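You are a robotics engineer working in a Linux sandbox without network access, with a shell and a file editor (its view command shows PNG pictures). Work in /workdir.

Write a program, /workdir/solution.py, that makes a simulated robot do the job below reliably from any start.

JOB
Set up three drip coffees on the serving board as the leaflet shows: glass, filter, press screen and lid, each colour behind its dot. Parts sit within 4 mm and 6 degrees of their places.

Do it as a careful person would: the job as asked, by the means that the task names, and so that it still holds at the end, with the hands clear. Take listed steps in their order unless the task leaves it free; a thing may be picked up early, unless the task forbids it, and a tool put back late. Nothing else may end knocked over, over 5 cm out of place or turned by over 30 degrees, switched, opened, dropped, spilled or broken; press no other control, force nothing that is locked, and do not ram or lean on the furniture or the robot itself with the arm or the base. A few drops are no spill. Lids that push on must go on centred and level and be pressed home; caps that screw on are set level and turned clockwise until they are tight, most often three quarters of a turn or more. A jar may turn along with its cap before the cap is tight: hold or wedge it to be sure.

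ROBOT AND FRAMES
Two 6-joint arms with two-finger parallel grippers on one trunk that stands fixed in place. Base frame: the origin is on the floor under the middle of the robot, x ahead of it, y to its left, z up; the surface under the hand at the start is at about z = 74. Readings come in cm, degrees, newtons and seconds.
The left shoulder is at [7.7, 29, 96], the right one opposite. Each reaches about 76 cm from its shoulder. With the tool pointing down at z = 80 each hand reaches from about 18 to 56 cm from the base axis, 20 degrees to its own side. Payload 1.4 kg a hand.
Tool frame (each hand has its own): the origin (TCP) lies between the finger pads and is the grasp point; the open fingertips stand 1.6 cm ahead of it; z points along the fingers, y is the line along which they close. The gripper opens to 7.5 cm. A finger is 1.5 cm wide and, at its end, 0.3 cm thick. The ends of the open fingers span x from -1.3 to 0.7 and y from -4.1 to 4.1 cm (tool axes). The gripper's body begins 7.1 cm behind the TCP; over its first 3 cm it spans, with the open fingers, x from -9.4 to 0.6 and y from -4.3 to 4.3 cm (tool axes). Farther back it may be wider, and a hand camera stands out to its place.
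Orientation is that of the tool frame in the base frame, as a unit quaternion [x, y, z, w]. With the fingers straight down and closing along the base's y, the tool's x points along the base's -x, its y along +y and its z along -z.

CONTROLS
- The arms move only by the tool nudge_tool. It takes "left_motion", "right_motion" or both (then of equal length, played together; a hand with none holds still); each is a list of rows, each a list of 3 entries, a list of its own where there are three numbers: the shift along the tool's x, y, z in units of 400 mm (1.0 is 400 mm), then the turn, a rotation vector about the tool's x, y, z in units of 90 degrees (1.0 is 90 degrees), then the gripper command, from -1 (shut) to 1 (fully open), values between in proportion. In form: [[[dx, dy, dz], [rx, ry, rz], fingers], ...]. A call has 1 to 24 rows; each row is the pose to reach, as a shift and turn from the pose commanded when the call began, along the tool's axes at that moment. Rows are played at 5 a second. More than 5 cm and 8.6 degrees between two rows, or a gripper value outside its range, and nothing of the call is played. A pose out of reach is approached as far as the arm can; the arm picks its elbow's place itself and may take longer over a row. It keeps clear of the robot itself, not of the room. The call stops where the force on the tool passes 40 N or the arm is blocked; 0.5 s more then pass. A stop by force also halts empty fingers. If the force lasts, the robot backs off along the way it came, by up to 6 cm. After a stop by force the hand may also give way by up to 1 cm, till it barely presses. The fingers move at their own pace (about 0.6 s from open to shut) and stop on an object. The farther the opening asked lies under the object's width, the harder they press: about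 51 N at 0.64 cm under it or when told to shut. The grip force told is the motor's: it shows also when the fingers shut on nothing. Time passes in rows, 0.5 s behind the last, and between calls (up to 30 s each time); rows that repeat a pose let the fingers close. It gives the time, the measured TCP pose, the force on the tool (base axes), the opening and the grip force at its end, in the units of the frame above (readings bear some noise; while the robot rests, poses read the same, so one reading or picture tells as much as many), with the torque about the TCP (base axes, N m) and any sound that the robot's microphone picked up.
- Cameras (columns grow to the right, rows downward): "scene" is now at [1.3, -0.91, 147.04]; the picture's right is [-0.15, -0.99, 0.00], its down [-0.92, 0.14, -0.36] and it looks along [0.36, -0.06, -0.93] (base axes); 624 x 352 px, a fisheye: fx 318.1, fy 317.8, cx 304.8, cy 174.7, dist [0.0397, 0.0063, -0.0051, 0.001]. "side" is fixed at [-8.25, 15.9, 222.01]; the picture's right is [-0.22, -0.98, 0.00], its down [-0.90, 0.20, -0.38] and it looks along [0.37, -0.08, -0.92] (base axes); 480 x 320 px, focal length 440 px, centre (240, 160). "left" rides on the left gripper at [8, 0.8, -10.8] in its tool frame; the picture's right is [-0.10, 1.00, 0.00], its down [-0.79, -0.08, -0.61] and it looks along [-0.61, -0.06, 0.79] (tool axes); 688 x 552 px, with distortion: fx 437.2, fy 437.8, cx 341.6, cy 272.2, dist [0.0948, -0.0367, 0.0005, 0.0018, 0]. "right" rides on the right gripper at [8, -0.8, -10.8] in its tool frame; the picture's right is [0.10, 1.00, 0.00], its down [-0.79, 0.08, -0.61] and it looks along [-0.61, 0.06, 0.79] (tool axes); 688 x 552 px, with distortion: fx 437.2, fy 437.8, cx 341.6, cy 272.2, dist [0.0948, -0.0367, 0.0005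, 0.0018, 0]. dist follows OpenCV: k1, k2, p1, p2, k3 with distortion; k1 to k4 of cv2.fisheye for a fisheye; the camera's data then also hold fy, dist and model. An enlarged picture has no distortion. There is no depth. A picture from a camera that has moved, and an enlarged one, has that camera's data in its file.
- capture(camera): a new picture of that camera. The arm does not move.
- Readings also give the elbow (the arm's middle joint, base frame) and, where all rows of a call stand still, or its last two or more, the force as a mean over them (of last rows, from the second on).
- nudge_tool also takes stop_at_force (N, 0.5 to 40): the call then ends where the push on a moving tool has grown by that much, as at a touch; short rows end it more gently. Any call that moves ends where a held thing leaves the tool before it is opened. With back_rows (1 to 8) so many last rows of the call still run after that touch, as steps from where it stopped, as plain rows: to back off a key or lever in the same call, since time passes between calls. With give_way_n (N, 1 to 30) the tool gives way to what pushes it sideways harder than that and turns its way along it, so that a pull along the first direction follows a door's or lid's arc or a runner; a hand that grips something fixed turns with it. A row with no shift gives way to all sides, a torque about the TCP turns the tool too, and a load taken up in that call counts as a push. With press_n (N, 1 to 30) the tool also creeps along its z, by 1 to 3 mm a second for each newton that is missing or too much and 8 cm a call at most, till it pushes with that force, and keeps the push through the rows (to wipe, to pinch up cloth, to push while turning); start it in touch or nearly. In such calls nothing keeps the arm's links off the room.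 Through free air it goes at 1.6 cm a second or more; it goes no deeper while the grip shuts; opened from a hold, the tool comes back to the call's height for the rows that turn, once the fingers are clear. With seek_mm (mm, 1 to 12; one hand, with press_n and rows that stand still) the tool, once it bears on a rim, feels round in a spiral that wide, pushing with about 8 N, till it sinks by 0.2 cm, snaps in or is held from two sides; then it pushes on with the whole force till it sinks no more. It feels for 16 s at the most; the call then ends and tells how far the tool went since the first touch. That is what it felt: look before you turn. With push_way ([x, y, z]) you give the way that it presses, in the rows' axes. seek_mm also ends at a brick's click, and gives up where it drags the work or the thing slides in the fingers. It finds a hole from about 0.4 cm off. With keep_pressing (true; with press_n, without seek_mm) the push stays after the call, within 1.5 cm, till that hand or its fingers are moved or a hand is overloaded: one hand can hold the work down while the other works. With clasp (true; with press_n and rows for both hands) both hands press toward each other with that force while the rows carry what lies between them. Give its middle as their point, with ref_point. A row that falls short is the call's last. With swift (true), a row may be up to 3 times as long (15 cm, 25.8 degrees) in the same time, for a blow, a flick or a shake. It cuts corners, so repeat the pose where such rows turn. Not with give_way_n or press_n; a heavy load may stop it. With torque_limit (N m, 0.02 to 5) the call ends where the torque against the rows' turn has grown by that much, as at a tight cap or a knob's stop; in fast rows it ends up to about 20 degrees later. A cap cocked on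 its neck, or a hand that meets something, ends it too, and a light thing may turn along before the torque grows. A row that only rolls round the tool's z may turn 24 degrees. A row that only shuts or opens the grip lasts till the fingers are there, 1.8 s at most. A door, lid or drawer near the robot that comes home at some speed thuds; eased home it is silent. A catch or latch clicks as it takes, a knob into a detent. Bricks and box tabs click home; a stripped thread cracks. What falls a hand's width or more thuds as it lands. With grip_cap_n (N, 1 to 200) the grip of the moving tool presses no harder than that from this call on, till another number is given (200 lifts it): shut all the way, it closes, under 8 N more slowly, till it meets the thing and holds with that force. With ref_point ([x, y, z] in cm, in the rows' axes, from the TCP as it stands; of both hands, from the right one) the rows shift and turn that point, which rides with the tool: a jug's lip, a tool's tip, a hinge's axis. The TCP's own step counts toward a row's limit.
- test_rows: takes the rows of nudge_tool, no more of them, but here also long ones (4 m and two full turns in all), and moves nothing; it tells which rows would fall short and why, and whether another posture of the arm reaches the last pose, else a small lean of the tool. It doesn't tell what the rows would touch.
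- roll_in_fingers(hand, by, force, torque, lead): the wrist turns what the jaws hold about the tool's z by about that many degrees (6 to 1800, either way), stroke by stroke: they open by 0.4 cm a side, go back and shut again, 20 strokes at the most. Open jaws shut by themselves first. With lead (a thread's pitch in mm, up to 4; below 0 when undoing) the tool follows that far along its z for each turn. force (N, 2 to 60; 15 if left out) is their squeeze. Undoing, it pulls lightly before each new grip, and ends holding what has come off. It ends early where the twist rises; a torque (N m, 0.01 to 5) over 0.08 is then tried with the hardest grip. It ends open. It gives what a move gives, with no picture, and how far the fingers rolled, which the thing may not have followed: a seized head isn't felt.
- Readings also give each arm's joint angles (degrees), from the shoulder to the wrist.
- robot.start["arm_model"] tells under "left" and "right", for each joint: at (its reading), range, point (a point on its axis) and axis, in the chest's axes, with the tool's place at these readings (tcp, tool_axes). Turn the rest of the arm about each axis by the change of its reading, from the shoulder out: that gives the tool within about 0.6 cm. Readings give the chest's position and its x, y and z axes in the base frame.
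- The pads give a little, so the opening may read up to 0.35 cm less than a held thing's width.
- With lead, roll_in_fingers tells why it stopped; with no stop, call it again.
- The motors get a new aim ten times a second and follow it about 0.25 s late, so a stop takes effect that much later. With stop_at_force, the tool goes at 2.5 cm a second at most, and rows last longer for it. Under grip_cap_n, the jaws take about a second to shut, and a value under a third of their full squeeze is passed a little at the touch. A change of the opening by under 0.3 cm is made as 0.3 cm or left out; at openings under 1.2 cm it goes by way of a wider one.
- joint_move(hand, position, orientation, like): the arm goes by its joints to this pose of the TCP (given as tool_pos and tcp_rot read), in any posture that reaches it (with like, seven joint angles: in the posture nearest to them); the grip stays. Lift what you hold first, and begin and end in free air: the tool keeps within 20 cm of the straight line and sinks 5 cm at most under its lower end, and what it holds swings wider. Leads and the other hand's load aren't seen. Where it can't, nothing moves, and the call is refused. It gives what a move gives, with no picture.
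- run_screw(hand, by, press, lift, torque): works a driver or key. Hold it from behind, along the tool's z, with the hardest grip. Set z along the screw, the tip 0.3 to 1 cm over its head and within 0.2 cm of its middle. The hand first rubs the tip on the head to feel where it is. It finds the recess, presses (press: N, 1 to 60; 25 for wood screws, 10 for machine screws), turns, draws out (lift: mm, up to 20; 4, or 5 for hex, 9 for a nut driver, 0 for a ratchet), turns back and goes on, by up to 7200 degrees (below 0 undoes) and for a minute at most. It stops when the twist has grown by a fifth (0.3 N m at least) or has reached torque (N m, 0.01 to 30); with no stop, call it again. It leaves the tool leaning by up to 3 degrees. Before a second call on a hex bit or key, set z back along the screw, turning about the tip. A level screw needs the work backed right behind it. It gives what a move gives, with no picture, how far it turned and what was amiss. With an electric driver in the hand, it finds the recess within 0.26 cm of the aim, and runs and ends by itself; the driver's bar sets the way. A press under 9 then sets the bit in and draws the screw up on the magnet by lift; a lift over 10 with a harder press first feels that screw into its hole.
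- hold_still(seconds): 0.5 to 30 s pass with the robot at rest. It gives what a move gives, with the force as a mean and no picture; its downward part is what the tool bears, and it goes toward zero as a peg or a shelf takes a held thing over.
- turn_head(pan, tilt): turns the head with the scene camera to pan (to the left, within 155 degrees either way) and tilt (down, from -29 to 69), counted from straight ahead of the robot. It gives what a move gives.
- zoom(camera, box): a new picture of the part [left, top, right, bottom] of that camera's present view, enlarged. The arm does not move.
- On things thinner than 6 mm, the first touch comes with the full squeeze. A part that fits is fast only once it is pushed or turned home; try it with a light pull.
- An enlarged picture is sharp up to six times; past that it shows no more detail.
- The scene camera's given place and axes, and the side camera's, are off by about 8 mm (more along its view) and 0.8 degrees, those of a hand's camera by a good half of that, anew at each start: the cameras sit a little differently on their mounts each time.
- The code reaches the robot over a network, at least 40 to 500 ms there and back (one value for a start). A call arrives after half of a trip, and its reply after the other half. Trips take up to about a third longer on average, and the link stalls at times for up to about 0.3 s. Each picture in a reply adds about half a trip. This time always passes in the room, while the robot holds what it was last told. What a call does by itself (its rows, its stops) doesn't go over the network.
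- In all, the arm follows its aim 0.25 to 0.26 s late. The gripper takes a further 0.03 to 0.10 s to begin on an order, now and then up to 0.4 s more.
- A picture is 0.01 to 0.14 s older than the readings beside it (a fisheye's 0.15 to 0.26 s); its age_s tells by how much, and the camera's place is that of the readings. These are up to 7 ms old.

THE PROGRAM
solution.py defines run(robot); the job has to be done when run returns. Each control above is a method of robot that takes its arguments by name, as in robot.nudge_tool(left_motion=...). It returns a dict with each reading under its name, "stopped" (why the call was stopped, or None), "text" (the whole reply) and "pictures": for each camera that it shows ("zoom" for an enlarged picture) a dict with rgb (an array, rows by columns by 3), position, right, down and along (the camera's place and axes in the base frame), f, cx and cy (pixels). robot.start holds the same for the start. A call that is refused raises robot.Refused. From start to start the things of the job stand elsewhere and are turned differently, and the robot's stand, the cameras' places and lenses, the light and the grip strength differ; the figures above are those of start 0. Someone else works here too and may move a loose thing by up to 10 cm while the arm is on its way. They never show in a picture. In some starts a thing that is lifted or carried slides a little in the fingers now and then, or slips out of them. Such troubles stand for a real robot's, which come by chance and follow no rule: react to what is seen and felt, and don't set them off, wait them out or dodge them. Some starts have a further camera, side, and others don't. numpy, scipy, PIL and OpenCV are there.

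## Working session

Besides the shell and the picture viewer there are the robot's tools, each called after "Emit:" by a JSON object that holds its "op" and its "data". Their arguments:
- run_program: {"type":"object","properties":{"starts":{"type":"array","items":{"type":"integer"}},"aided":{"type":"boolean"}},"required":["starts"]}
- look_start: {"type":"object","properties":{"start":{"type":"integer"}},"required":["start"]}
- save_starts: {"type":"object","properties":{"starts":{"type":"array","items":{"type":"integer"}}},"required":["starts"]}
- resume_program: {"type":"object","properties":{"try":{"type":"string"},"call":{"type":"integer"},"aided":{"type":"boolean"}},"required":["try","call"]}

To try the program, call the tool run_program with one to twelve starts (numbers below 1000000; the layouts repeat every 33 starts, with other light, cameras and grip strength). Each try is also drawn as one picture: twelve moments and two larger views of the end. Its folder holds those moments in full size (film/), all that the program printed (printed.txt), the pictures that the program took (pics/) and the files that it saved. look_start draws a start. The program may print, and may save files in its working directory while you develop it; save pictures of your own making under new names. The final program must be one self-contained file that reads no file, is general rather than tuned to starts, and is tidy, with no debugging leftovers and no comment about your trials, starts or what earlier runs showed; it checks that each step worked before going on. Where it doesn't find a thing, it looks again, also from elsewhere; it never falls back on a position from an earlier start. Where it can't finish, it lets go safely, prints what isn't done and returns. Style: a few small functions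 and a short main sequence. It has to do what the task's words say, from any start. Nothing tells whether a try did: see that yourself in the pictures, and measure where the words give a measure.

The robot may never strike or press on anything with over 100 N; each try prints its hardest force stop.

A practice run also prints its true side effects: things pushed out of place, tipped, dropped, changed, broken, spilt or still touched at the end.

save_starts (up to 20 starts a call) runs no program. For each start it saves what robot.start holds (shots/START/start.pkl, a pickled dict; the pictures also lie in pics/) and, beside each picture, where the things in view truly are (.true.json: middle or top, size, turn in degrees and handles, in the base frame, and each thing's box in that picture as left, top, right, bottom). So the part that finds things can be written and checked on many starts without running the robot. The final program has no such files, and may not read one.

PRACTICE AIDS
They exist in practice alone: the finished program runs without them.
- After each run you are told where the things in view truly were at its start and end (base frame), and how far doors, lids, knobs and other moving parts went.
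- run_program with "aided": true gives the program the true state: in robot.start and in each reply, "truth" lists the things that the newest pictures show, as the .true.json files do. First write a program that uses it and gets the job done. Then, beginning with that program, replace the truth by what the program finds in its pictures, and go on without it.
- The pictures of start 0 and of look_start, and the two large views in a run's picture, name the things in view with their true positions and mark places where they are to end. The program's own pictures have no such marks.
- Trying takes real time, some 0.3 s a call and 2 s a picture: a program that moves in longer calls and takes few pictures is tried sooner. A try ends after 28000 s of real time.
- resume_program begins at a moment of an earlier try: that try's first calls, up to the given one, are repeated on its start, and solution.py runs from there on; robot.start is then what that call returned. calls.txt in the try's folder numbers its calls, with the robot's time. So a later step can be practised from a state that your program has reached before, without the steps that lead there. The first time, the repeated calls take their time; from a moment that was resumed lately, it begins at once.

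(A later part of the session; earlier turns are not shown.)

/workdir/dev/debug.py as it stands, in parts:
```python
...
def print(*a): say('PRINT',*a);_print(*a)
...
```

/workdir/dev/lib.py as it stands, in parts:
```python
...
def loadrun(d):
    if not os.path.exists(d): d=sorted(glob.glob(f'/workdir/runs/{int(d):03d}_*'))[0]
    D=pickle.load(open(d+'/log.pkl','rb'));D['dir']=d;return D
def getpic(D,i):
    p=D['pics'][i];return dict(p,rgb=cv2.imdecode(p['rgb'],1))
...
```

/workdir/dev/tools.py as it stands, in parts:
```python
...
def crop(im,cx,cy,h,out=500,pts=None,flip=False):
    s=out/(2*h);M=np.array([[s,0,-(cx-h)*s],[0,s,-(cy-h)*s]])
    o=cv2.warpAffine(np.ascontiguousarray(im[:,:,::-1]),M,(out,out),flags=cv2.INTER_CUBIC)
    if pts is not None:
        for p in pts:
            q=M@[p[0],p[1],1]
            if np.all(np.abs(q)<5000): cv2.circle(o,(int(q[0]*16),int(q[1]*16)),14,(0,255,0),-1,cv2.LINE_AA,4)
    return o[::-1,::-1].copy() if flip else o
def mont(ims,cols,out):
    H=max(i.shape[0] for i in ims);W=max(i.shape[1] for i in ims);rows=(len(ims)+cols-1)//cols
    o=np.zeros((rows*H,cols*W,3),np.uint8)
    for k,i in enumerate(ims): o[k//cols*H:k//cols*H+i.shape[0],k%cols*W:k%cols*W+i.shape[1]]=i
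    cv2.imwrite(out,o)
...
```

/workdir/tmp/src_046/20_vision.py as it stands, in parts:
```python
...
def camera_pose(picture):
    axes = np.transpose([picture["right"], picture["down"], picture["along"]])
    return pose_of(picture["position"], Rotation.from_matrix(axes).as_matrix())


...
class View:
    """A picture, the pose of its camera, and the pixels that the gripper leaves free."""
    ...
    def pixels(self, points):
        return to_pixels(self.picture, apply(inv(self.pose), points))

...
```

Emit:
{"op": "run_program", "data": {"starts": [117,82,132,133,134,135,136,137,138,139,140,141]}}

```text
start 117: the program ran to its end; ended at 507 s after 290 calls; force stops 0; side effects: none; picture: runs/050_start117/film.png
truly, at the start (base frame, cm): coffee glass middle [45.1, 19.2, 77.8], turned -123.0 degrees; coffee filter middle [50.4, 33.3, 76.9], turned -103.0 degrees; press screen middle [38.4, -14.2, 75.6], turned -76.0 degrees; filter lid middle [47.1, -46.4, 75.4], turned -58.0 degrees; coffee glass middle [59.0, 19.7, 77.8], turned 170.0 degrees; coffee filter middle [63.8, 30.7, 76.9], turned -85.0 degrees; press screen middle [58.5, -25.7, 75.6], turned 112.0 degrees; filter lid middle [55.8, -35.3, 75.4], turned -91.0 degrees; coffee glass middle [40.4, 31.5, 77.8], turned 163.0 degrees; coffee filter middle [52.4, 44.9, 76.9], turned -62.0 degrees; press screen middle [48.7, -33.2, 75.6], turned -93.0 degrees; filter lid middle [69.5, -40.1, 75.4], turned -73.0 degrees
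truly, at the end (base frame, cm): coffee glass middle [54.9, -13.5, 79.0], turned -155.0 degrees; coffee filter middle [54.8, 7.4, 85.0], turned -132.0 degrees; press screen middle [54.8, 7.5, 86.1], turned -46.0 degrees; filter lid middle [54.8, 7.5, 88.7], turned 1.0 degrees; coffee glass middle [54.9, 7.4, 79.0], turned 156.0 degrees; coffee filter middle [54.8, -3.1, 85.0], turned -149.0 degrees; press screen middle [54.6, -13.5, 86.1], turned 126.0 degrees; filter lid middle [54.9, -3.1, 88.7], turned -56.0 degrees; coffee glass middle [54.8, -3.1, 79.0], turned 128.0 degrees; coffee filter middle [54.7, -13.5, 85.0], turned -155.0 degrees; press screen middle [54.9, -3.1, 86.1], turned -60.0 degrees; filter lid middle [54.7, -13.5, 88.7], turned -46.0 degrees
calls 290 pics 95 cpu 84

start 82: the program ran to its end; ended at 493 s after 288 calls; force stops 0; side effects: none; picture: runs/050_start82/film.png
truly, at the start (base frame, cm): coffee glass middle [39.2, 15.0, 77.8], turned -74.0 degrees; coffee filter middle [33.7, 28.0, 76.9], turned -107.0 degrees; press screen middle [46.0, -31.9, 75.6], turned -72.0 degrees; filter lid middle [42.3, -50.1, 75.4], turned -89.0 degrees; coffee glass middle [54.4, 14.4, 77.8], turned -116.0 degrees; coffee filter middle [66.4, 18.8, 76.9], turned -64.0 degrees; press screen middle [61.0, -18.6, 75.6], turned -56.0 degrees; filter lid middle [51.3, -40.1, 75.4], turned -107.0 degrees; coffee glass middle [45.4, 24.7, 77.8], turned -65.0 degrees; coffee filter middle [66.8, 35.8, 76.9], turned 46.0 degrees; press screen middle [34.4, -31.2, 75.6], turned -69.0 degrees; filter lid middle [53.7, -55.1, 75.4], turned -111.0 degrees; serving board middle [48.7, -8.0, 75.1], turned -90.0 degrees
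truly, at the end (base frame, cm): coffee glass middle [49.8, -18.5, 79.0], turned -110.0 degrees; coffee filter middle [49.9, 2.4, 85.0], turned -136.0 degrees; press screen middle [49.9, 2.4, 86.1], turned -33.0 degrees; filter lid middle [49.8, 2.5, 88.7], turned -22.0 degrees; coffee glass middle [49.9, 2.4, 79.0], turned -131.0 degrees; coffee filter middle [49.8, -8.0, 85.0], turned -94.0 degrees; press screen middle [49.8, -18.5, 86.1], turned -77.0 degrees; filter lid middle [49.6, -8.0, 88.7], turned -68.0 degrees; coffee glass middle [49.7, -8.1, 79.0], turned -90.0 degrees; coffee filter middle [49.7, -18.5, 85.0], turned -6.0 degrees; press screen middle [49.8, -8.1, 86.1], turned -42.0 degrees; filter lid middle [49.7, -18.5, 88.7], turned -68.0 degrees
Looking again: the glass is not where it was.
calls 288 pics 96 cpu 83

start 132: the program ran to its end; ended at 425 s after 287 calls; force stops 0; side effects: none; picture: runs/050_start132/film.png
truly, at the start (base frame, cm): coffee glass middle [36.7, 24.5, 77.8], turned -119.0 degrees; coffee filter middle [35.4, 45.9, 76.9], turned -73.0 degrees; press screen middle [36.7, -19.1, 75.6], turned -100.0 degrees; filter lid middle [35.6, -41.8, 75.4], turned -109.0 degrees; coffee glass middle [51.3, 23.3, 77.8], turned -103.0 degrees; coffee filter middle [48.8, 34.5, 76.9], turned 29.0 degrees; press screen middle [52.2, -19.3, 75.6], turned -115.0 degrees; filter lid middle [47.3, -28.7, 75.4], turned -28.0 degrees; coffee glass middle [38.0, 35.3, 77.8], turned -88.0 degrees; coffee filter middle [62.2, 49.6, 76.9], turned -113.0 degrees; press screen middle [37.4, -29.6, 75.6], turned -26.0 degrees; filter lid middle [47.8, -46.4, 75.4], turned -99.0 degrees; serving board middle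 [48.7, 2.0, 75.1], turned -90.0 degrees
truly, at the end (base frame, cm): coffee glass middle [49.6, -8.4, 79.0], turned -148.0 degrees; coffee filter middle [49.7, 12.5, 85.0], turned -122.0 degrees; press screen middle [49.7, 12.4, 86.1], turned -66.0 degrees; filter lid middle [49.6, 12.5, 88.7], turned -44.0 degrees; coffee glass middle [49.7, 12.4, 79.0], turned -116.0 degrees; coffee filter middle [49.6, 2.0, 85.0], turned -8.0 degrees; press screen middle [49.7, -8.7, 86.1], turned -100.0 degrees; filter lid middle [49.5, 2.0, 88.7], turned 6.0 degrees; coffee glass middle [49.7, 1.9, 79.0], turned -129.0 degrees; coffee filter middle [49.6, -8.5, 85.0], turned -173.0 degrees; press screen middle [49.5, 2.0, 86.1], turned 14.0 degrees; filter lid middle [49.6, -8.5, 88.7], turned -51.0 degrees
calls 287 pics 92 cpu 74

start 133: the program ran to its end; ended at 418 s after 280 calls; force stops 0; side effects: none; picture: runs/050_start133/film.png
truly, at the start (base frame, cm): coffee glass middle [34.2, 16.7, 77.8], turned -77.0 degrees; coffee filter middle [31.5, 44.2, 76.9], turned -75.0 degrees; press screen middle [33.7, -7.5, 75.6], turned -137.0 degrees; filter lid middle [36.1, -37.3, 75.4], turned -92.0 degrees; coffee glass middle [49.6, 24.1, 77.8], turned -122.0 degrees; coffee filter middle [61.6, 35.5, 76.9], turned -80.0 degrees; press screen middle [44.0, -18.1, 75.6], turned -77.0 degrees; filter lid middle [47.2, -30.5, 75.4], turned -78.0 degrees; coffee glass middle [39.3, 30.6, 77.8], turned -90.0 degrees; coffee filter middle [47.5, 46.7, 76.9], turned -100.0 degrees; press screen middle [35.5, -29.1, 75.6], turned -79.0 degrees; filter lid middle [48.2, -40.2, 75.4], turned 30.0 degrees; serving board middle [48.7, 2.0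, 75.1], turned -90.0 degrees
truly, at the end (base frame, cm): coffee glass middle [49.8, -8.4, 79.0], turned -107.0 degrees; coffee filter middle [49.7, 12.5, 85.0], turned -125.0 degrees; press screen middle [49.7, 12.6, 86.1], turned -102.0 degrees; filter lid middle [49.7, 12.5, 88.7], turned -37.0 degrees; coffee glass middle [49.7, 12.5, 79.0], turned -136.0 degrees; coffee filter middle [49.7, 2.0, 85.0], turned -118.0 degrees; press screen middle [49.8, -8.5, 86.1], turned -68.0 degrees; filter lid middle [49.7, 2.0, 88.7], turned -39.0 degrees; coffee glass middle [49.8, 2.1, 79.0], turned -121.0 degrees; coffee filter middle [49.8, -8.4, 85.0], turned -175.0 degrees; press screen middle [49.6, 1.9, 86.1], turned -45.0 degrees; filter lid middle [49.7, -8.5, 88.7], turned 70.0 degrees
calls 280 pics 91 cpu 71

start 134: the program ran to its end; ended at 461 s after 273 calls; force stops 0; side effects: none; picture: runs/050_start134/film.png
truly, at the start (base frame, cm): coffee glass middle [44.0, 24.8, 77.8], turned -98.0 degrees; coffee filter middle [44.9, 45.7, 76.9], turned -93.0 degrees; press screen middle [35.6, -18.2, 75.6], turned -126.0 degrees; filter lid middle [43.7, -39.1, 75.4], turned -70.0 degrees; coffee glass middle [60.6, 22.6, 77.8], turned -115.0 degrees; coffee filter middle [55.4, 36.1, 76.9], turned -91.0 degrees; press screen middle [65.7, -18.1, 75.6], turned -116.0 degrees; filter lid middle [44.8, -22.6, 75.4], turned -102.0 degrees; coffee glass middle [33.7, 33.1, 77.8], turned -74.0 degrees; coffee filter middle [66.6, 42.1, 76.9], turned -102.0 degrees; press screen middle [32.1, -29.9, 75.6], turned -77.0 degrees; filter lid middle [67.3, -36.2, 75.4], turned -100.0 degrees; serving board middle [48.7, 2.0, 75.1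], turned -90.0 degrees
truly, at the end (base frame, cm): coffee glass middle [49.7, 1.9, 79.0], turned -122.0 degrees; coffee filter middle [49.7, 12.5, 85.0], turned -137.0 degrees; press screen middle [49.8, 12.5, 86.1], turned -90.0 degrees; filter lid middle [49.7, 12.5, 88.7], turned -11.0 degrees; coffee glass middle [49.8, 12.5, 79.0], turned -128.0 degrees; coffee filter middle [49.7, 2.0, 85.0], turned -131.0 degrees; press screen middle [49.6, -8.5, 86.1], turned -101.0 degrees; filter lid middle [49.7, 2.0, 88.7], turned -76.0 degrees; coffee glass middle [49.7, -8.7, 79.0], turned -122.0 degrees; coffee filter middle [49.6, -8.6, 85.0], turned -142.0 degrees; press screen middle [49.8, 2.0, 86.1], turned -39.0 degrees; filter lid middle [49.7, -8.5, 88.7], turned -68.0 degrees
calls 273 pics 90 cpu 72

start 135: the program ran to its end; ended at 538 s after 279 calls; force stops 0; side effects: none; picture: runs/050_start135/film.png
truly, at the start (base frame, cm): coffee glass middle [35.2, 15.9, 77.8], turned -51.0 degrees; coffee filter middle [42.2, 44.5, 76.9], turned -83.0 degrees; press screen middle [33.1, -19.7, 75.6], turned -71.0 degrees; filter lid middle [43.1, -34.3, 75.4], turned -115.0 degrees; coffee glass middle [53.0, 23.6, 77.8], turned -90.0 degrees; coffee filter middle [55.3, 34.4, 76.9], turned -36.0 degrees; press screen middle [60.6, -22.2, 75.6], turned -109.0 degrees; filter lid middle [54.2, -33.2, 75.4], turned -100.0 degrees; coffee glass middle [40.4, 34.3, 77.8], turned 21.0 degrees; coffee filter middle [55.4, 47.2, 76.9], turned -68.0 degrees; press screen middle [46.5, -26.1, 75.6], turned -78.0 degrees; filter lid middle [50.0, -45.1, 75.4], turned -129.0 degrees; serving board middle [48.7, 2.0, 75.1], turned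 -90.0 degrees
truly, at the end (base frame, cm): coffee glass middle [49.7, -8.4, 79.0], turned -84.0 degrees; coffee filter middle [49.8, 12.5, 85.0], turned -122.0 degrees; press screen middle [49.8, 12.7, 86.1], turned -31.0 degrees; filter lid middle [49.7, 12.7, 88.7], turned -62.0 degrees; coffee glass middle [49.8, 12.4, 79.0], turned -103.0 degrees; coffee filter middle [49.8, 2.0, 85.0], turned -69.0 degrees; press screen middle [49.7, -8.5, 86.1], turned -91.0 degrees; filter lid middle [49.9, 2.0, 88.7], turned -62.0 degrees; coffee glass middle [49.9, 1.9, 79.0], turned -18.0 degrees; coffee filter middle [49.8, -8.5, 85.0], turned -151.0 degrees; press screen middle [49.7, 2.1, 86.1], turned -43.0 degrees; filter lid middle [49.7, -8.5, 88.7], turned -84.0 degrees
calls 279 pics 90 cpu 75

start 136: the program ran to its end; ended at 537 s after 290 calls; force stops 0; side effects: none; picture: runs/050_start136/film.png
truly, at the start (base frame, cm): coffee glass middle [31.4, 21.2, 77.8], turned -108.0 degrees; coffee filter middle [45.6, 45.0, 76.9], turned -98.0 degrees; press screen middle [32.8, -20.9, 75.6], turned -94.0 degrees; filter lid middle [45.3, -28.3, 75.4], turned -69.0 degrees; coffee glass middle [47.8, 22.9, 77.8], turned -73.0 degrees; coffee filter middle [53.6, 33.9, 76.9], turned -98.0 degrees; press screen middle [61.1, -16.8, 75.6], turned 112.0 degrees; filter lid middle [67.8, -28.5, 75.4], turned -80.0 degrees; coffee glass middle [38.8, 32.0, 77.8], turned -72.0 degrees; coffee filter middle [65.7, 44.8, 76.9], turned -80.0 degrees; press screen middle [36.9, -29.9, 75.6], turned -72.0 degrees; filter lid middle [45.1, -38.3, 75.4], turned -86.0 degrees; serving board middle [48.7, 2.0, 75.1], turned -90.0 degrees
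truly, at the end (base frame, cm): coffee glass middle [49.8, -8.5, 79.0], turned -145.0 degrees; coffee filter middle [49.7, 12.5, 85.0], turned -141.0 degrees; press screen middle [49.6, 12.5, 86.1], turned -45.0 degrees; filter lid middle [49.7, 12.5, 88.7], turned -26.0 degrees; coffee glass middle [49.7, 12.5, 79.0], turned -85.0 degrees; coffee filter middle [49.6, 2.0, 85.0], turned -135.0 degrees; press screen middle [49.6, -8.4, 86.1], turned 126.0 degrees; filter lid middle [49.6, 2.1, 88.7], turned -46.0 degrees; coffee glass middle [49.6, 1.9, 79.0], turned -108.0 degrees; coffee filter middle [49.7, -8.4, 85.0], turned -135.0 degrees; press screen middle [49.6, 2.0, 86.1], turned -38.0 degrees; filter lid middle [49.5, -8.4, 88.7], turned -48.0 degrees
Looking again: the screen is not where it was.
calls 290 pics 94 cpu 78

start 137: the program ran to its end; ended at 602 s after 187 calls; force stops 0; side effects: none; picture: runs/050_start137/film.png
truly, at the start (base frame, cm): coffee glass middle [40.2, 15.8, 77.8], turned -125.0 degrees; coffee filter middle [38.9, 50.8, 76.9], turned -64.0 degrees; press screen middle [49.0, -13.7, 75.6], turned 84.0 degrees; filter lid middle [51.3, -40.5, 75.4], turned -99.0 degrees; coffee glass middle [65.0, 28.7, 77.8], turned -84.0 degrees; coffee filter middle [55.0, 41.4, 76.9], turned -101.0 degrees; press screen middle [65.1, -17.6, 75.6], turned -91.0 degrees; filter lid middle [67.8, -27.8, 75.4], turned -93.0 degrees; coffee glass middle [53.6, 31.0, 77.8], turned -100.0 degrees; coffee filter middle [72.6, 48.5, 76.9], turned -27.0 degrees; press screen middle [40.3, -24.0, 75.6], turned -89.0 degrees; filter lid middle [50.8, -28.7, 75.4], turned 10.0 degrees; serving board middle [53.7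, 7.0, 75.1], turned -90.0 degrees
truly, at the end (base frame, cm): coffee glass middle [54.8, -3.4, 79.0], turned -152.0 degrees; coffee filter middle [38.9, 50.8, 76.9], turned -64.0 degrees; press screen middle [49.0, -13.7, 75.6], turned 84.0 degrees; filter lid middle [51.3, -40.5, 75.4], turned -99.0 degrees; coffee glass middle [54.7, 7.2, 79.0], turned -107.0 degrees; coffee filter middle [55.0, 41.4, 76.9], turned -101.0 degrees; press screen middle [65.1, -17.6, 75.6], turned -91.0 degrees; filter lid middle [67.8, -27.8, 75.4], turned -93.0 degrees; coffee glass middle [56.9, 31.6, 76.6], turned -45.0 degrees; coffee filter middle [72.6, 48.5, 76.9], turned -27.0 degrees; press screen middle [40.3, -24.0, 75.6], turned -89.0 degrees; filter lid middle [50.8, -28.7, 75.4], turned 10.0 degrees
Looking again: the left arm did not get there (stopped in row 6 (left hand): the held thing left the tool; the commanded pose is now the measured one).
Looking again: no glass is found within reach.
Looking again: no glass is found within reach.
Looking again: no glass is found within reach.
Looking again: no glass is found within reach.
Looking again: no glass is found within reach.
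Looking again: the glass is not where it was.
Looking again: no glass is found within reach.
Not done: glass, red filter, screen, red lid, yellow filter, screen, yellow lid, blue filter, screen, blue lid
calls 187 pics 64 cpu 250

start 138: the program ran to its end; ended at 461 s after 292 calls; force stops 0; side effects: none; picture: runs/050_start138/film.png
truly, at the start (base frame, cm): coffee glass middle [36.2, 12.2, 77.8], turned -109.0 degrees; coffee filter middle [39.4, 35.6, 76.9], turned -99.0 degrees; press screen middle [36.6, -11.5, 75.6], turned -119.0 degrees; filter lid middle [34.5, -46.2, 75.4], turned -122.0 degrees; coffee glass middle [50.4, 18.5, 77.8], turned 142.0 degrees; coffee filter middle [58.6, 30.3, 76.9], turned -22.0 degrees; press screen middle [62.2, -29.3, 75.6], turned -75.0 degrees; filter lid middle [45.3, -37.8, 75.4], turned -100.0 degrees; coffee glass middle [34.0, 22.1, 77.8], turned -56.0 degrees; coffee filter middle [53.4, 44.5, 76.9], turned -121.0 degrees; press screen middle [44.4, -23.8, 75.6], turned -126.0 degrees; filter lid middle [53.7, -48.8, 75.4], turned -127.0 degrees; serving board middle [48.7, -3.0, 75.1], turned -90.0 degrees
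truly, at the end (base frame, cm): coffee glass middle [49.8, -13.5, 79.0], turned -146.0 degrees; coffee filter middle [49.8, 7.5, 85.0], turned -136.0 degrees; press screen middle [49.7, 7.5, 86.1], turned -92.0 degrees; filter lid middle [49.9, 7.4, 88.7], turned -47.0 degrees; coffee glass middle [49.6, 7.4, 79.0], turned 130.0 degrees; coffee filter middle [49.6, -3.1, 85.0], turned -60.0 degrees; press screen middle [49.5, -3.1, 86.1], turned -44.0 degrees; filter lid middle [49.6, -3.1, 88.7], turned -60.0 degrees; coffee glass middle [49.6, -3.1, 79.0], turned -82.0 degrees; coffee filter middle [49.7, -13.5, 85.0], turned -170.0 degrees; press screen middle [49.5, -13.5, 86.1], turned -114.0 degrees; filter lid middle [49.6, -13.5, 88.7], turned -84.0 degrees
calls 292 pics 90 cpu 68

start 139: the program ran to its end; ended at 515 s after 324 calls; force stops 0; side effects: none; picture: runs/050_start139/film.png
truly, at the start (base frame, cm): coffee glass middle [40.0, 25.2, 77.8], turned -179.0 degrees; coffee filter middle [46.2, 33.9, 76.9], turned -86.0 degrees; press screen middle [38.9, -19.0, 75.6], turned 177.0 degrees; filter lid middle [32.1, -32.5, 75.4], turned -78.0 degrees; coffee glass middle [53.7, 23.6, 77.8], turned -93.0 degrees; coffee filter middle [64.9, 34.2, 76.9], turned -83.0 degrees; press screen middle [61.2, -21.3, 75.6], turned -123.0 degrees; filter lid middle [51.4, -29.9, 75.4], turned -92.0 degrees; coffee glass middle [34.6, 37.4, 77.8], turned 79.0 degrees; coffee filter middle [59.6, 48.8, 76.9], turned -113.0 degrees; press screen middle [53.5, -18.5, 75.6], turned -88.0 degrees; filter lid middle [49.0, -42.1, 75.4], turned -150.0 degrees; serving board middle [48.7, 2.0, 75.1], turned -90.0 degrees
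truly, at the end (base frame, cm): coffee glass middle [49.8, -8.6, 79.0], turned 145.0 degrees; coffee filter middle [49.7, 12.5, 85.0], turned -112.0 degrees; filter lid middle [49.6, 12.5, 88.7], turned -2.0 degrees; coffee glass middle [49.8, 12.4, 79.0], turned -106.0 degrees; coffee filter middle [49.7, 2.0, 85.0], turned -124.0 degrees; press screen middle [49.7, 2.1, 86.1], turned -98.0 degrees; filter lid middle [49.7, 2.1, 88.7], turned -56.0 degrees; coffee glass middle [49.8, 1.8, 79.0], turned 33.0 degrees; coffee filter middle [49.7, -8.5, 85.0], turned -173.0 degrees; press screen middle [49.7, -8.4, 86.1], turned -79.0 degrees; filter lid middle [49.8, -8.4, 88.7], turned -110.0 degrees
Looking again: the right arm did not get there (stopped in row 4 (right hand): the held thing left the tool; the commanded pose is now the measured one).
calls 324 pics 100 cpu 88

start 140: the program ran to its end; ended at 487 s after 304 calls; force stops 0; side effects: none; picture: runs/050_start140/film.png
truly, at the start (base frame, cm): coffee glass middle [32.9, 16.0, 77.8], turned -114.0 degrees; coffee filter middle [42.5, 37.8, 76.9], turned -53.0 degrees; press screen middle [37.3, -20.7, 75.6], turned -67.0 degrees; filter lid middle [46.6, -37.7, 75.4], turned -91.0 degrees; coffee glass middle [53.8, 23.9, 77.8], turned -63.0 degrees; coffee filter middle [54.5, 34.3, 76.9], turned 179.0 degrees; press screen middle [53.8, -20.7, 75.6], turned 53.0 degrees; filter lid middle [55.3, -30.1, 75.4], turned -89.0 degrees; coffee glass middle [39.7, 25.8, 77.8], turned -111.0 degrees; coffee filter middle [70.7, 37.7, 76.9], turned -28.0 degrees; press screen middle [40.5, -28.8, 75.6], turned -57.0 degrees; filter lid middle [52.4, -46.1, 75.4], turned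 -119.0 degrees
truly, at the end (base frame, cm): coffee glass middle [49.8, -8.5, 79.0], turned -145.0 degrees; coffee filter middle [49.7, 12.7, 85.0], turned -87.0 degrees; press screen middle [49.5, 12.7, 86.1], turned -31.0 degrees; filter lid middle [49.6, 12.6, 88.7], turned -35.0 degrees; coffee glass middle [49.6, 12.6, 79.0], turned -78.0 degrees; coffee filter middle [49.8, 2.1, 85.0], turned 141.0 degrees; press screen middle [49.8, 2.0, 86.1], turned 79.0 degrees; filter lid middle [49.8, 2.1, 88.7], turned -51.0 degrees; coffee glass middle [49.7, 2.2, 79.0], turned -147.0 degrees; coffee filter middle [49.7, -8.3, 85.0], turned -41.0 degrees; press screen middle [49.7, -8.4, 86.1], turned -33.0 degrees; filter lid middle [49.7, -8.4, 88.7], turned -73.0 degrees
Looking again: the glass is not where it was.
calls 304 pics 94 cpu 85

start 141: the program ran to its end; ended at 567 s after 307 calls; force stops 0; side effects: none; picture: runs/050_start141/film.png
truly, at the start (base frame, cm): coffee glass middle [35.2, 14.5, 77.8], turned -115.0 degrees; coffee filter middle [39.7, 34.6, 76.9], turned -91.0 degrees; press screen middle [47.1, -32.3, 75.6], turned -92.0 degrees; filter lid middle [35.7, -47.7, 75.4], turned -103.0 degrees; coffee glass middle [62.0, 13.3, 77.8], turned -94.0 degrees; coffee filter middle [46.3, 22.2, 76.9], turned -91.0 degrees; press screen middle [54.6, -29.8, 75.6], turned -71.0 degrees; filter lid middle [43.9, -41.8, 75.4], turned -87.0 degrees; coffee glass middle [52.5, 13.2, 77.8], turned -101.0 degrees; coffee filter middle [51.1, 40.6, 76.9], turned -116.0 degrees; press screen middle [34.7, -36.5, 75.6], turned -56.0 degrees; filter lid middle [48.7, -56.5, 75.4], turned 48.0 degrees; serving board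 middle [48.7, -8.0, 75.1], turned -90.0 degrees; leaflet middle [73.1, -14.3, 87.3], turned -85.0 degrees
truly, at the end (base frame, cm): coffee glass middle [49.8, -18.4, 79.0], turned -155.0 degrees; coffee filter middle [49.7, 2.6, 85.0], turned -131.0 degrees; press screen middle [49.6, -18.4, 86.1], turned -153.0 degrees; filter lid middle [49.6, 2.7, 88.7], turned -39.0 degrees; coffee glass middle [49.6, 2.5, 79.0], turned -109.0 degrees; coffee filter middle [49.7, -8.0, 85.0], turned -121.0 degrees; press screen middle [49.7, -8.0, 86.1], turned -45.0 degrees; filter lid middle [49.7, -8.0, 88.7], turned -41.0 degrees; coffee glass middle [49.8, -7.9, 79.0], turned -124.0 degrees; coffee filter middle [49.7, -18.5, 85.0], turned 151.0 degrees; press screen middle [49.7, 2.7, 86.1], turned -10.0 degrees; filter lid middle [49.6, -18.5, 88.7], turned 95.0 degrees
Looking again: the screen is not where it was.
calls 307 pics 99 cpu 94
```

```bash
cd /workdir; grep -vE "seen_at|find_board" runs/050_start137/out.txt | sed -n '/TAKE/,$p' | awk '/PRINT/{p=1} {a[NR]=$0} END{for(i=1;i<=NR;i++) print a[i]}' | tail -n +75 | cut -c1-210 | head -130
```

```text
      fit79 watch_hold glass share 0.54 m 0.54 [ 0.04  0.04 -0.1 ] [-0.1  0.1  0. ]
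      fit80 sight board share 0.73 m 0.72 [ 1.18 -0.6   0.35] [-1.8  0.3  0.8]
        err [-1.23  0.27 -0.32] [ 1.8 -0.3 -0.8] 
 58 t139 l rows 4 [53.99  7.17 83.22] F [-6.7  1.9 -0.2] gap 5.54 17.7   
      fit81 watch_hold glass share 0.51 m 0.51 [ 0.    0.   -0.02] [ 0. -0.  0.]
      fit82 watch_hold glass share 0.56 m 0.56 [ 0.    0.01 -0.08] [ 0.1 -0.5 -0. ]
      fit83 watch_hold glass share 0.56 m 0.56 [ 0.    0.01 -0.09] [ 0.1 -0.5 -0. ]
      fit84 sight board share 0.66 m 0.65 [ 0.06  0.07 -0.03] [-0.2 -0.2 -0.1]
        err [-1.26  0.17 -0.29] [ 2.  -0.1 -0.7] 
 60 t143 l rows 3 [54.09  7.12 82.39] F [-6.2  2.7 -1.4] gap 5.54 17.1   
        settle lower_into 1 [-0.06  0.03  0.2 ] 
 61 t144 l rows 3 [54.09  7.2  81.65] F [0.1 0.1 0.1] gap 5.54 17.6   
      fit85 watch_hold glass share 0.54 m 0.51 [-0.04 -0.01 -0.03] [ 0.1 -0.5  0. ]
      fit86 sight board share 0.61 m 0.61 [-0.01 -0.03  0.01] [0.1 0.2 0.1]
        err [-1.26  0.21 -0.3 ] [ 1.9 -0.3 -0.8] 
 63 t146 l rows 2 [54.19  7.02 81.22] F [-4.2  2.  -1. ] gap 5.54 17.3   
 64 t148 l rows 2 [54.16  7.03 81.24] F [-3.6  1.8 -0.7] gap 5.54 17.1   
 65 t149 l rows 2 [54.01  7.1  81.35] F [-5.7  4.2 -0.7] gap 5.54 17.3   
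        settle lower_into 3 [ 0.06 -0.01 -0.02] 
  at release [-0.07  0.03  0.09] [ 0.2  0.1 -0. ] 
 66 t152 l rows 5 [54.01  7.19 81.31] F [0.  0.5 1.1] gap 7.5 0.1   
 67 t153 l rows 4 [54.13  7.06 85.94] F [ 4.8 -1.7 -1.9] gap 7.5 0.0   
 68 t155 l rows 4 [50.43  8.81 85.91] F [ 7.6 -3.5 -1.7] gap 7.5 0.0   
      fit87 sight board share 0.73 m 0.73 [-0.1  -0.17  0.04] [ 0.1  0.  -0.2]
        err [-1.18  0.38 -0.34] [ 1.9 -0.3 -0.6] 
      fit88 put glass share 0.69 m 0.69 [ 0.03  0.17 -0.12] [-0.2  0.   0. ]
  placed [-0.05  0.2  -0.03] [ 0.1  0.1 -0. ]
 70 t161 l rows 24 [23.33 47.59 98.25] F [-1.6 -2.5 -2. ] gap 7.5 0.1   
 71 t166 r rows 24 [ 55.89 -12.82  96.53] F [9.9 4.6 1.9] gap 7.45 0.1   
 72 t167 r rows 2 [ 56.1  -12.42  96.46] F [8.1 4.1 1.7] gap 7.45 0.1   
      fit89 sight glass share 0.57 m 0.57 [ 0.27 -0.29 -0.33] [-0.4 -1.1  0. ]
        err [-1.04  0.15 -0.27] [-1.8  0.4  1.6] 
 74 t174 r rows 24 [ 26.52 -44.54  98.08] F [ 2.8 -3.   1.8] gap 7.45 0.0   
 75 t176 r rows 3 [ 23.06 -48.21  98.27] F [ 0.   2.9 -0.9] gap 7.45 0.1   
 76 t181 l rows 24 [57.09 25.9  96.38] F [ 8.1 -0.3  2.8] gap 7.5 0.1   
 77 t182 l rows 1 [57.47 25.75 96.44] F [ 6.3 -1.2  1.9] gap 7.5 0.0   
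      fit90 sight glass share 0.58 m 0.58 [ 0.42  0.51 -0.52] [ 0.5 -0.8  0.1]
        err [-1.25  0.05 -0.02] [ 1.3  0.5 -0.7] 
PRINT Looking again: no glass is found within reach.
 79 t189 l rows 24 [25.44 46.96 98.19] F [-2.4 -2.5 -3. ] gap 7.5 0.0   
 80 t190 l rows 2 [23.32 47.94 98.06] F [1.5 1.2 1.7] gap 7.5 0.0   
SURVEY [52.31  7.09 74.01] [0, 1, 1] [array([-0.01,  0.18]), array([0.11, 0.1 ])] missing [('glass', '')] off-table []
 84 t226 r rows 24 [ 56.21 -12.54  96.41] F [-6.3 -3.  -2.5] gap 7.45 0.0   
 85 t227 r rows 2 [ 56.84 -12.2   96.34] F [ 3.7  1.  -0.8] gap 7.45 0.1   
      fit120 sight glass share 0.61 m 0.61 [ 0.05  0.02 -0.07] [-0.   0.2 -0.1]
        err [-1.15  0.12 -0.21] [-1.8  0.2  1.6] 
 87 t234 r rows 24 [ 28.29 -42.89  97.96] F [ 4.6 -2.5  3. ] gap 7.45 0.2   
 88 t236 r rows 4 [ 23.17 -48.07  98.21] F [ 1.2  0.  -0.9] gap 7.45 0.1   
 89 t241 l rows 24 [57.25 26.35 96.06] F [-10.6   2.3  -4. ] gap 7.5 0.1   
 90 t242 l rows 1 [57.53 25.95 96.12] F [ 4.7 -0.2  2.1] gap 7.5 0.0   
      fit121 sight glass share 0.62 m 0.62 [ 0.06 -0.04  0.06] [ 0.1 -0.3  0.1]
        err [-1.19  0.1  -0.12] [ 1.3  0.8 -0.7] 
PRINT Looking again: no glass is found within reach.
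 92 t249 l rows 24 [25.19 46.97 98.02] F [3.1 3.4 2. ] gap 7.5 0.0   
 93 t250 l rows 2 [23.24 47.81 98.11] F [2.1 2.5 0.5] gap 7.5 0.1   
SURVEY [52.35  6.76 74.01] [0, 1, 1] [array([-0.01,  0.19]), array([0.11, 0.11])] missing [('glass', '')] off-table []
 99 t288 r rows 24 [ 56.38 -12.97  96.62] F [-8.8 -5.8 -2.7] gap 7.45 0.0   
100 t289 r rows 2 [ 56.81 -12.66  96.25] F [9.3 4.9 0.3] gap 7.45 0.0   
      fit151 sight glass share 0.60 m 0.60 [-0.08  0.29  0.03] [ 0.1 -0.  -0. ]
        err [-1.05 -0.15 -0.22] [-1.9  0.2  1.7] 
102 t296 r rows 24 [ 26.65 -44.38  98.08] F [ 3.2 -2.5  2.2] gap 7.45 0.0   
103 t297 r rows 3 [ 22.99 -47.71  98.18] F [-2.3  3.7 -3.3] gap 7.45 0.1   
104 t303 l rows 24 [57.28 25.92 96.41] F [-9.7  2.7 -2.5] gap 7.5 0.0   
105 t304 l rows 1 [57.53 25.7  96.22] F [-9.   2.1 -2.3] gap 7.5 0.1   
      fit152 sight glass share 0.62 m 0.62 [-0.11  0.31 -0.02] [ 0.   0.1 -0.1]
        err [-1.14 -0.19 -0.1 ] [ 1.3  0.7 -0.6] 
PRINT Looking again: no glass is found within reach.
107 t310 l rows 24 [25.38 47.15 98.24] F [2.6 2.5 1.1] gap 7.5 0.0   
108 t311 l rows 2 [23.13 48.11 98.09] F [2.  2.  1.8] gap 7.5 0.1   
SURVEY [52.35  6.77 74.01] [0, 1, 1] [array([-0.01,  0.19]), array([0.11, 0.11])] missing [('glass', '')] off-table []
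112 t345 r rows 24 [ 56.4  -12.96  96.21] F [4.2 2.  2.2] gap 7.45 0.0   
113 t346 r rows 2 [ 56.65 -12.29  96.18] F [-8.6 -4.4 -2. ] gap 7.45 0.0   
      fit182 sight glass share 0.61 m 0.61 [-0.   -0.01 -0.11] [-0.1  0.1 -0. ]
        err [-1.08 -0.16 -0.13] [-1.8  0.1  1.7] 
115 t349 r rows 2 [ 56.75 -12.21  96.28] F [-5.3 -2.7 -0.9] gap 7.45 0.2   
      fit183 sight glass share 0.60 m 0.60 [-0.01  0.01  0.02] [-0. -0.  0.]
        err [-1.07 -0.17 -0.15] [-1.8  0.1  1.6] 
117 t356 r rows 24 [ 28.45 -42.62  97.92] F [ 2.2 -2.2  0.2] gap 7.45 0.1   
118 t357 r rows 4 [ 22.99 -47.9   98.14] F [ 0.1  1.5 -0.4] gap 7.45 0.1   
119 t362 l rows 24 [57.09 26.16 96.22] F [-10.6   2.4  -2. ] gap 7.5 0.0   
120 t364 l rows 1 [57.51 25.99 96.14] F [ 9.6 -2.   2. ] gap 7.5 0.0   
      fit184 sight glass share 0.62 m 0.62 [ 0.02 -0.01  0.02] [-0.1 -0.1  0. ]
        err [-1.14 -0.2  -0.11] [ 1.3  0.8 -0.6] 
PRINT Looking again: no glass is found within reach.
122 t370 l rows 24 [25.28 47.1  98.15] F [ 1.1  0.  -0.2] gap 7.5 0.1   
123 t371 l rows 2 [23.13 48.21 97.97] F [0.9 1.7 1.8] gap 7.5 0.1   
SURVEY [52.35  7.41 74.03] [0, 1, 1] [array([-0.01,  0.18]), array([0.11, 0.1 ])] missing [('glass', '')] off-table []
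129 t408 l rows 24 [57.04 26.73 96.59] F [-0.1  1.3  0.5] gap 7.5 0.1   
130 t408 l rows 1 [57.52 26.58 96.1 ] F [-8.8  1.  -2.2] gap 7.5 0.1   
      fit214 sight glass share 0.62 m 0.62 [-0.02 -0.61 -0.07] [0.1 0.1 0.1]
        err [-1.12  0.44 -0.07] [ 1.2  0.7 -0.7] 
132 t415 l rows 24 [25.4  46.64 98.13] F [2.5 1.9 2.7] gap 7.5 0.0   
133 t416 l rows 2 [23.04 47.55 98.07] F [2.7 3.5 1.6] gap 7.5 0.0   
134 t422 r rows 24 [ 55.98 -12.25  96.38] F [-7.8 -3.8 -3.8] gap 7.45 0.0   
135 t423 r rows 2 [ 56.4  -11.72  96.2 ] F [-8.5 -4.  -2.6] gap 7.45 0.1   
      fit215 sight glass share 0.61 m 0.61 [-0.   -0.66 -0.04] [-0. -0.  0.]
        err [-1.08  0.47 -0.13] [-1.8  0.1  1.6] 
137 t430 r rows 24 [ 28.2  -42.99  98.  ] F [ 4.3 -1.6  1.5] gap 7.45 0.0   
138 t431 r rows 4 [ 23.07 -48.47  98.  ] F [-1.7  2.4 -1.3] gap 7.45 0.0   
139 t437 l rows 24 [57.12 26.05 96.27] F [-6.1  2.4 -2.5] gap 7.5 0.0   
140 t438 l rows 1 [57.48 25.99 96.26] F [-6.3  0.7 -2.3] gap 7.5 0.0   
      fit216 sight glass share 0.62 m 0.62 [-0.01  0.02 -0.02] [-0.  0. -0.]
        err [-1.13  0.42 -0.04] [ 1.2  0.7 -0.7] 
PRINT Looking again: no glass is found within reach.
142 t444 l rows 24 [25.26 46.48 98.04] F [2.2 1.8 0.1] gap 7.5 0.0   
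143 t445 l rows 2 [23.1  47.66 98.06] F [4.4 3.  1.9] gap 7.5 0.1   
SURVEY [52.36  7.42 74.03] [0, 1, 1] [array([-0.01,  0.18]), array([0.11, 0.1 ])] missing [] off-table [('glass', array([53.84, 29.09, 76.39]), 86)]
147 t478 r rows 24 [ 56.47 -12.91  96.4 ] F [-8.1 -4.1 -3.4] gap 7.45 0.1   
148 t479 r rows 2 [ 56.73 -12.23  96.25] F [-5.4 -2.9 -1.7] gap 7.45 0.0   
      fit246 sight glass share 0.60 m 0.60 [0.01 0.01 0.01] [-0.  0.  0.]
        err [-1.1   0.45 -0.15] [-1.7  0.1  1.6] 
150 t487 r rows 24 [ 28.31 -43.22  98.09] F [ 1.4 -1.5  2.1] gap 7.45 0.0   
151 t488 r rows 4 [ 23.02 -48.39  98.11] F [-1.3  1.9 -0.5] gap 7.45 0.1   
153 t492 l rows 17 [55.11 28.68 85.06] F [-8.6  1.3 -0.7] gap 7.5 0.0   
      fit247 <genexpr> glass share 0.27 m 0.22 [2.13 1.66 1.11] [  1.5   1.6 -11. ]
      fit248 <genexpr> glass share 0.18 m 0.15 [1.25 0.79 1.91] [ 0.8  1.4 -9.5]
      fit249 <genexpr> glass share 0.20 m 0.18 [-0.35  1.93 -0.06] [-1.5  3.6  3. ]
      fit250 <genexpr> glass share 0.18 m 0.16 [ 1.32 -1.4   0.08] [-2.7  3.6  5.7]
      fit251 <genexpr> glass share 0.22 m 0.21 [ 0.55 -1.38  0.96] [-0.7  0.1  6.3]
      fit252 <genexpr> glass share 0.39 m 0.39 [ 0.27 -0.13  0.1 ] [-3.5  1.  -0.7]
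      fit253 <genexpr> glass share 0.23 m 0.21 [-1.08 -0.34  0.88] [-2.5  1.3 -7. ]
      fit254 <genexpr> glass share 0.20 m 0.17 [-1.32  0.18  0.12] [-6.3  1.  -5.9]
      fit255 <genexpr> glass share 0.17 m 0.15 [-2.39 -0.49  0.95] [-0.3  0.8 -4.1]
      fit256 <genexpr> glass share 0.16 m 0.13 [ 0.69  2.51 -0.23] [-1.3 -1.4  7.6]
      fit257 <genexpr> glass share 0.18 m 0.14 [-1.79 -0.82  0.9 ] [-3.5 -3.7  9.6]
EXAMINE glass 86 to 59 -> 86 to 59
155 t501 l rows 22 [22.98 47.24 98.14] F [2.1 1.8 1.3] gap 7.5 0.1   
156 t507 r rows 24 [ 56.36 -12.84  96.4 ] F [-9.7 -4.8 -2.9] gap 7.45 0.0   
157 t508 r rows 2 [ 56.68 -12.2   96.37] F [-4.6 -2.8 -1.4] gap 7.45 0.2   
      fit258 sight glass share 0.60 m 0.60 [ 0.   -0.01 -0.01] [0. 0. 0.]
```

View /workdir/runs/050_start137/film.png

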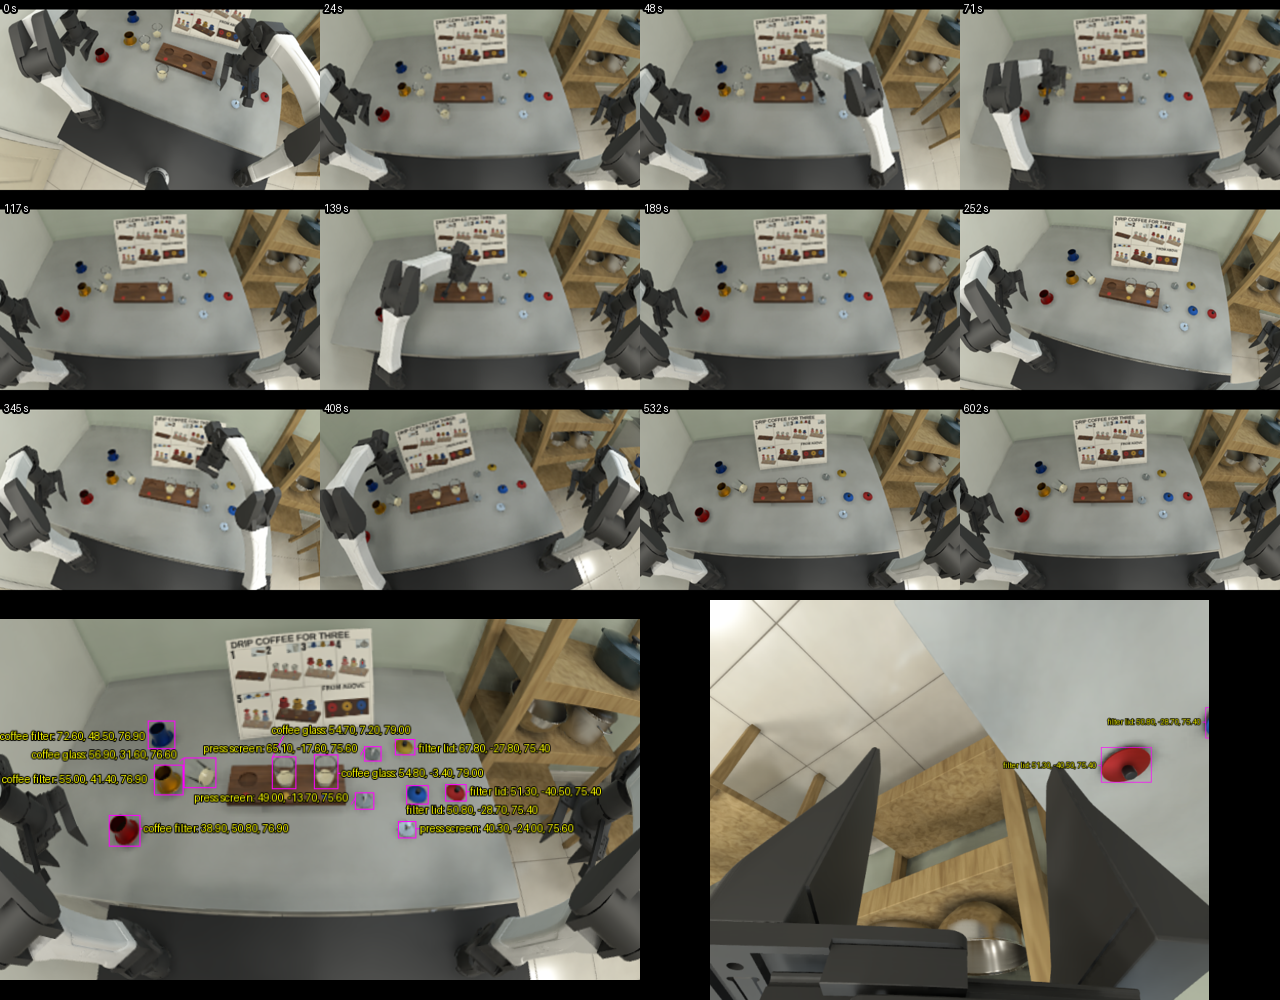

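```bash
cd /workdir; grep -vE "seen_at|find_board" runs/050_start137/out.txt | sed -n '/EXAMINE/,$p' | cut -c1-190 | head -48; grep -B12 -A3 "held thing" runs/050_start137/out.txt | grep -vE "seen_at|find_board" | cut -c1-190 | head -24; cat > tmp/d7.py <<'E'
exec(open('/workdir/dev/lib.py').read())
D=loadrun('runs/050_start137')
ims=[];seen=set()
for i,f in enumerate(D['fits']):
    if f['who']=='find_board' and f['pic'] not in seen:
        seen.add(f['pic']);p0=getpic(D,f['pic']);mount=inv(camera_pose(p0))@f['pose']
        if len(seen)<2: continue
        for k in (0,1):
            p=getpic(D,f['pic']+k);v=View(p,camera_pose(p)@mount);u=v.pixels(np.array([55.5,31.6,76.6]))
            if k==1: print(i,f['pic'],p['rgb'].shape,u);ims.append(crop(p['rgb'],*u,70,330,np.zeros((0,2)),False))
mont(ims,4,'/workdir/tmp/m.png')
E
python3 tmp/d7.py
```

```text
EXAMINE glass 86 to 59 -> 86 to 59
155 t501 l rows 22 [22.98 47.24 98.14] F [2.1 1.8 1.3] gap 7.5 0.1   
156 t507 r rows 24 [ 56.36 -12.84  96.4 ] F [-9.7 -4.8 -2.9] gap 7.45 0.0   
157 t508 r rows 2 [ 56.68 -12.2   96.37] F [-4.6 -2.8 -1.4] gap 7.45 0.2   
      fit258 sight glass share 0.60 m 0.60 [ 0.   -0.01 -0.01] [0. 0. 0.]
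        err [-1.1   0.47 -0.14] [-1.8  0.1  1.6] 
159 t515 r rows 24 [ 28.28 -43.18  98.1 ] F [-1.4  0.4 -1.3] gap 7.45 0.0   
160 t517 r rows 4 [ 23.17 -48.49  98.14] F [-1.9  3.7 -1.6] gap 7.45 0.1   
TAKE left glass  [53.8  29.11 76.39] FALLEN 86 to 59 tilt 20 head 59
162 t521 l rows 17 [54.91 28.63 85.19] F [ 4.2 -0.6  1.3] gap 7.5 0.0   
      fit259 sight glass share 0.41 m 0.40 [ 0.3  -0.16  0.12] [-2.9  1.8 -0. ]
        err [-1.7   0.14 -0.19] [ 4.2 -1.1 -0.6] 
164 t524 l rows 8 [57.11 31.64 78.95] F [-1.6 -0.2  1.4] gap 7.5 0.0   
      fit260 sight glass share 0.34 m 0.33 [-0.2  -0.25 -0.16] [-0.2  0.1  0.3]
PRINT Looking again: the glass is not where it was.
166 t530 l rows 24 [25.66 46.89 97.94] F [ 0.5 -0.4 -1.8] gap 7.5 0.0   
167 t531 l rows 2 [23.6  47.94 98.26] F [-0.1 -0.1  1.2] gap 7.5 0.0   
SURVEY [52.32  7.09 74.01] [0, 1, 1] [array([-0.01,  0.18]), array([0.12, 0.1 ])] missing [('glass', '')] off-table []
173 t565 l rows 24 [57.63 25.95 96.39] F [-11.3   2.2  -2.4] gap 7.5 0.1   
174 t566 l rows 1 [57.99 25.91 96.26] F [-5.7  0.7 -2.4] gap 7.5 0.1   
      fit290 sight glass share 0.61 m 0.60 [ 0.16  1.16 -1.11] [ 2.9 -1.7  0. ]
        err [-1.2   0.06 -0.09] [ 1.3  0.6 -0.7] 
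176 t572 l rows 24 [25.36 46.79 98.25] F [-2.1 -1.3 -2.5] gap 7.5 0.0   
177 t573 l rows 2 [23.18 47.87 98.05] F [-0.7 -0.7 -1.6] gap 7.5 0.0   
178 t579 r rows 24 [ 56.35 -13.09  96.19] F [8.9 3.  1.7] gap 7.45 0.0   
179 t580 r rows 2 [ 56.96 -12.46  96.39] F [-5.1 -3.1 -1.6] gap 7.45 0.0   
      fit291 sight glass share 0.58 m 0.58 [-0.02  0.32  0.01] [ 0. -0.  0.]
        err [-1.09  0.16 -0.15] [-1.8  0.1  1.6] 
181 t587 r rows 24 [ 28.25 -42.83  98.11] F [ 3.4 -2.9  2.6] gap 7.45 0.1   
182 t588 r rows 4 [ 23.12 -48.14  98.19] F [-1.3  1.7 -1.6] gap 7.45 0.1   
183 t594 l rows 24 [57.19 26.21 96.35] F [-10.3   1.8  -3.1] gap 7.5 0.0   
184 t595 l rows 1 [57.39 26.04 96.25] F [2.6 0.4 1.7] gap 7.5 0.0   
      fit292 sight glass share 0.63 m 0.63 [ 0.01 -0.05 -0.02] [ 0.  -0.2 -0. ]
        err [-1.16  0.12 -0.08] [ 1.3  0.8 -0.7] 
PRINT Looking again: no glass is found within reach.
186 t601 l rows 24 [25.36 46.83 98.02] F [4.5 3.3 1.7] gap 7.5 0.1   
187 t602 l rows 2 [23.18 47.94 98.14] F [3.2 1.4 1. ] gap 7.5 0.1   
PRINT Not done: glass, red filter, screen, red lid, yellow filter, screen, yellow lid, blue filter, screen, blue lid
TAKE left glass  [52.18 31.16 74.  ]  tilt 27 head 1
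 34 t68 l rows 14 [48.59 31.1  86.59] F [-6.5  0.5 -0.3] gap 7.5 0.0   
      fit44 sight glass share 0.71 m 0.71 [ 1.46 -0.42  0.16] [-1.2 -0.2 -0. ]
        err [-1.41  0.14 -0.13] [1.2 0.2 0. ] 
 36 t71 l rows 9 [53.11 31.05 81.11] F [-0.4 -0.9  1.5] gap 7.5 0.1   
      fit45 sight glass share 0.63 m 0.63 [-0.07  0.11 -0.01] [-0.1  0.   0. ]
        err [-1.34  0.03 -0.12] [1.3 0.2 0. ] 
 38 t73 l rows 4 [53.08 31.1  79.89] F [-0.6 -0.4  1.3] gap 7.5 0.0   
        settle take 1 [-0.1   0.01 -0.04] 
 39 t76 l rows 5 [53.08 31.02 79.88] F [ 0.6 -0.2  0.9] gap 5.49 18.0   
 40 t77 l rows 3 [52.84 31.06 82.51] F [ 2.5 -0.7 -4.2] gap 5.49 18.8   
PUT [53.35  7.1  75.2 ] head -26
 41 t80 l rows 12 [52.39 21.68 85.86] F [ 1.4 -1.6  1.9] gap 2.8 0.2 stopped in row 6 (left hand): the held thing left the tool; the commanded pose is now the measured one  
PRINT Looking again: the left arm did not get there (stopped in row 6 (left hand): the held thing left the tool; the commanded pose is now the measured one).
 42 t82 l rows 5 [52.38 21.71 85.85] F [1.5 0.8 1. ] gap 3.81 0.0   
 43 t86 l rows 21 [22.08 48.04 98.01] F [ 0.4  0.3 -0.1] gap 3.81 0.1   
46 14 (624, 624, 3) [427.11 276.19]
91 25 (624, 624, 3) [427.11 276.19]
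122 31 (624, 624, 3) [418.82 298.63]
153 36 (624, 624, 3) [418.82 298.63]
185 43 (624, 624, 3) [438.67 245.45]
217 49 (624, 624, 3) [438.67 245.45]
261 58 (624, 624, 3) [427.39 275.62]
```

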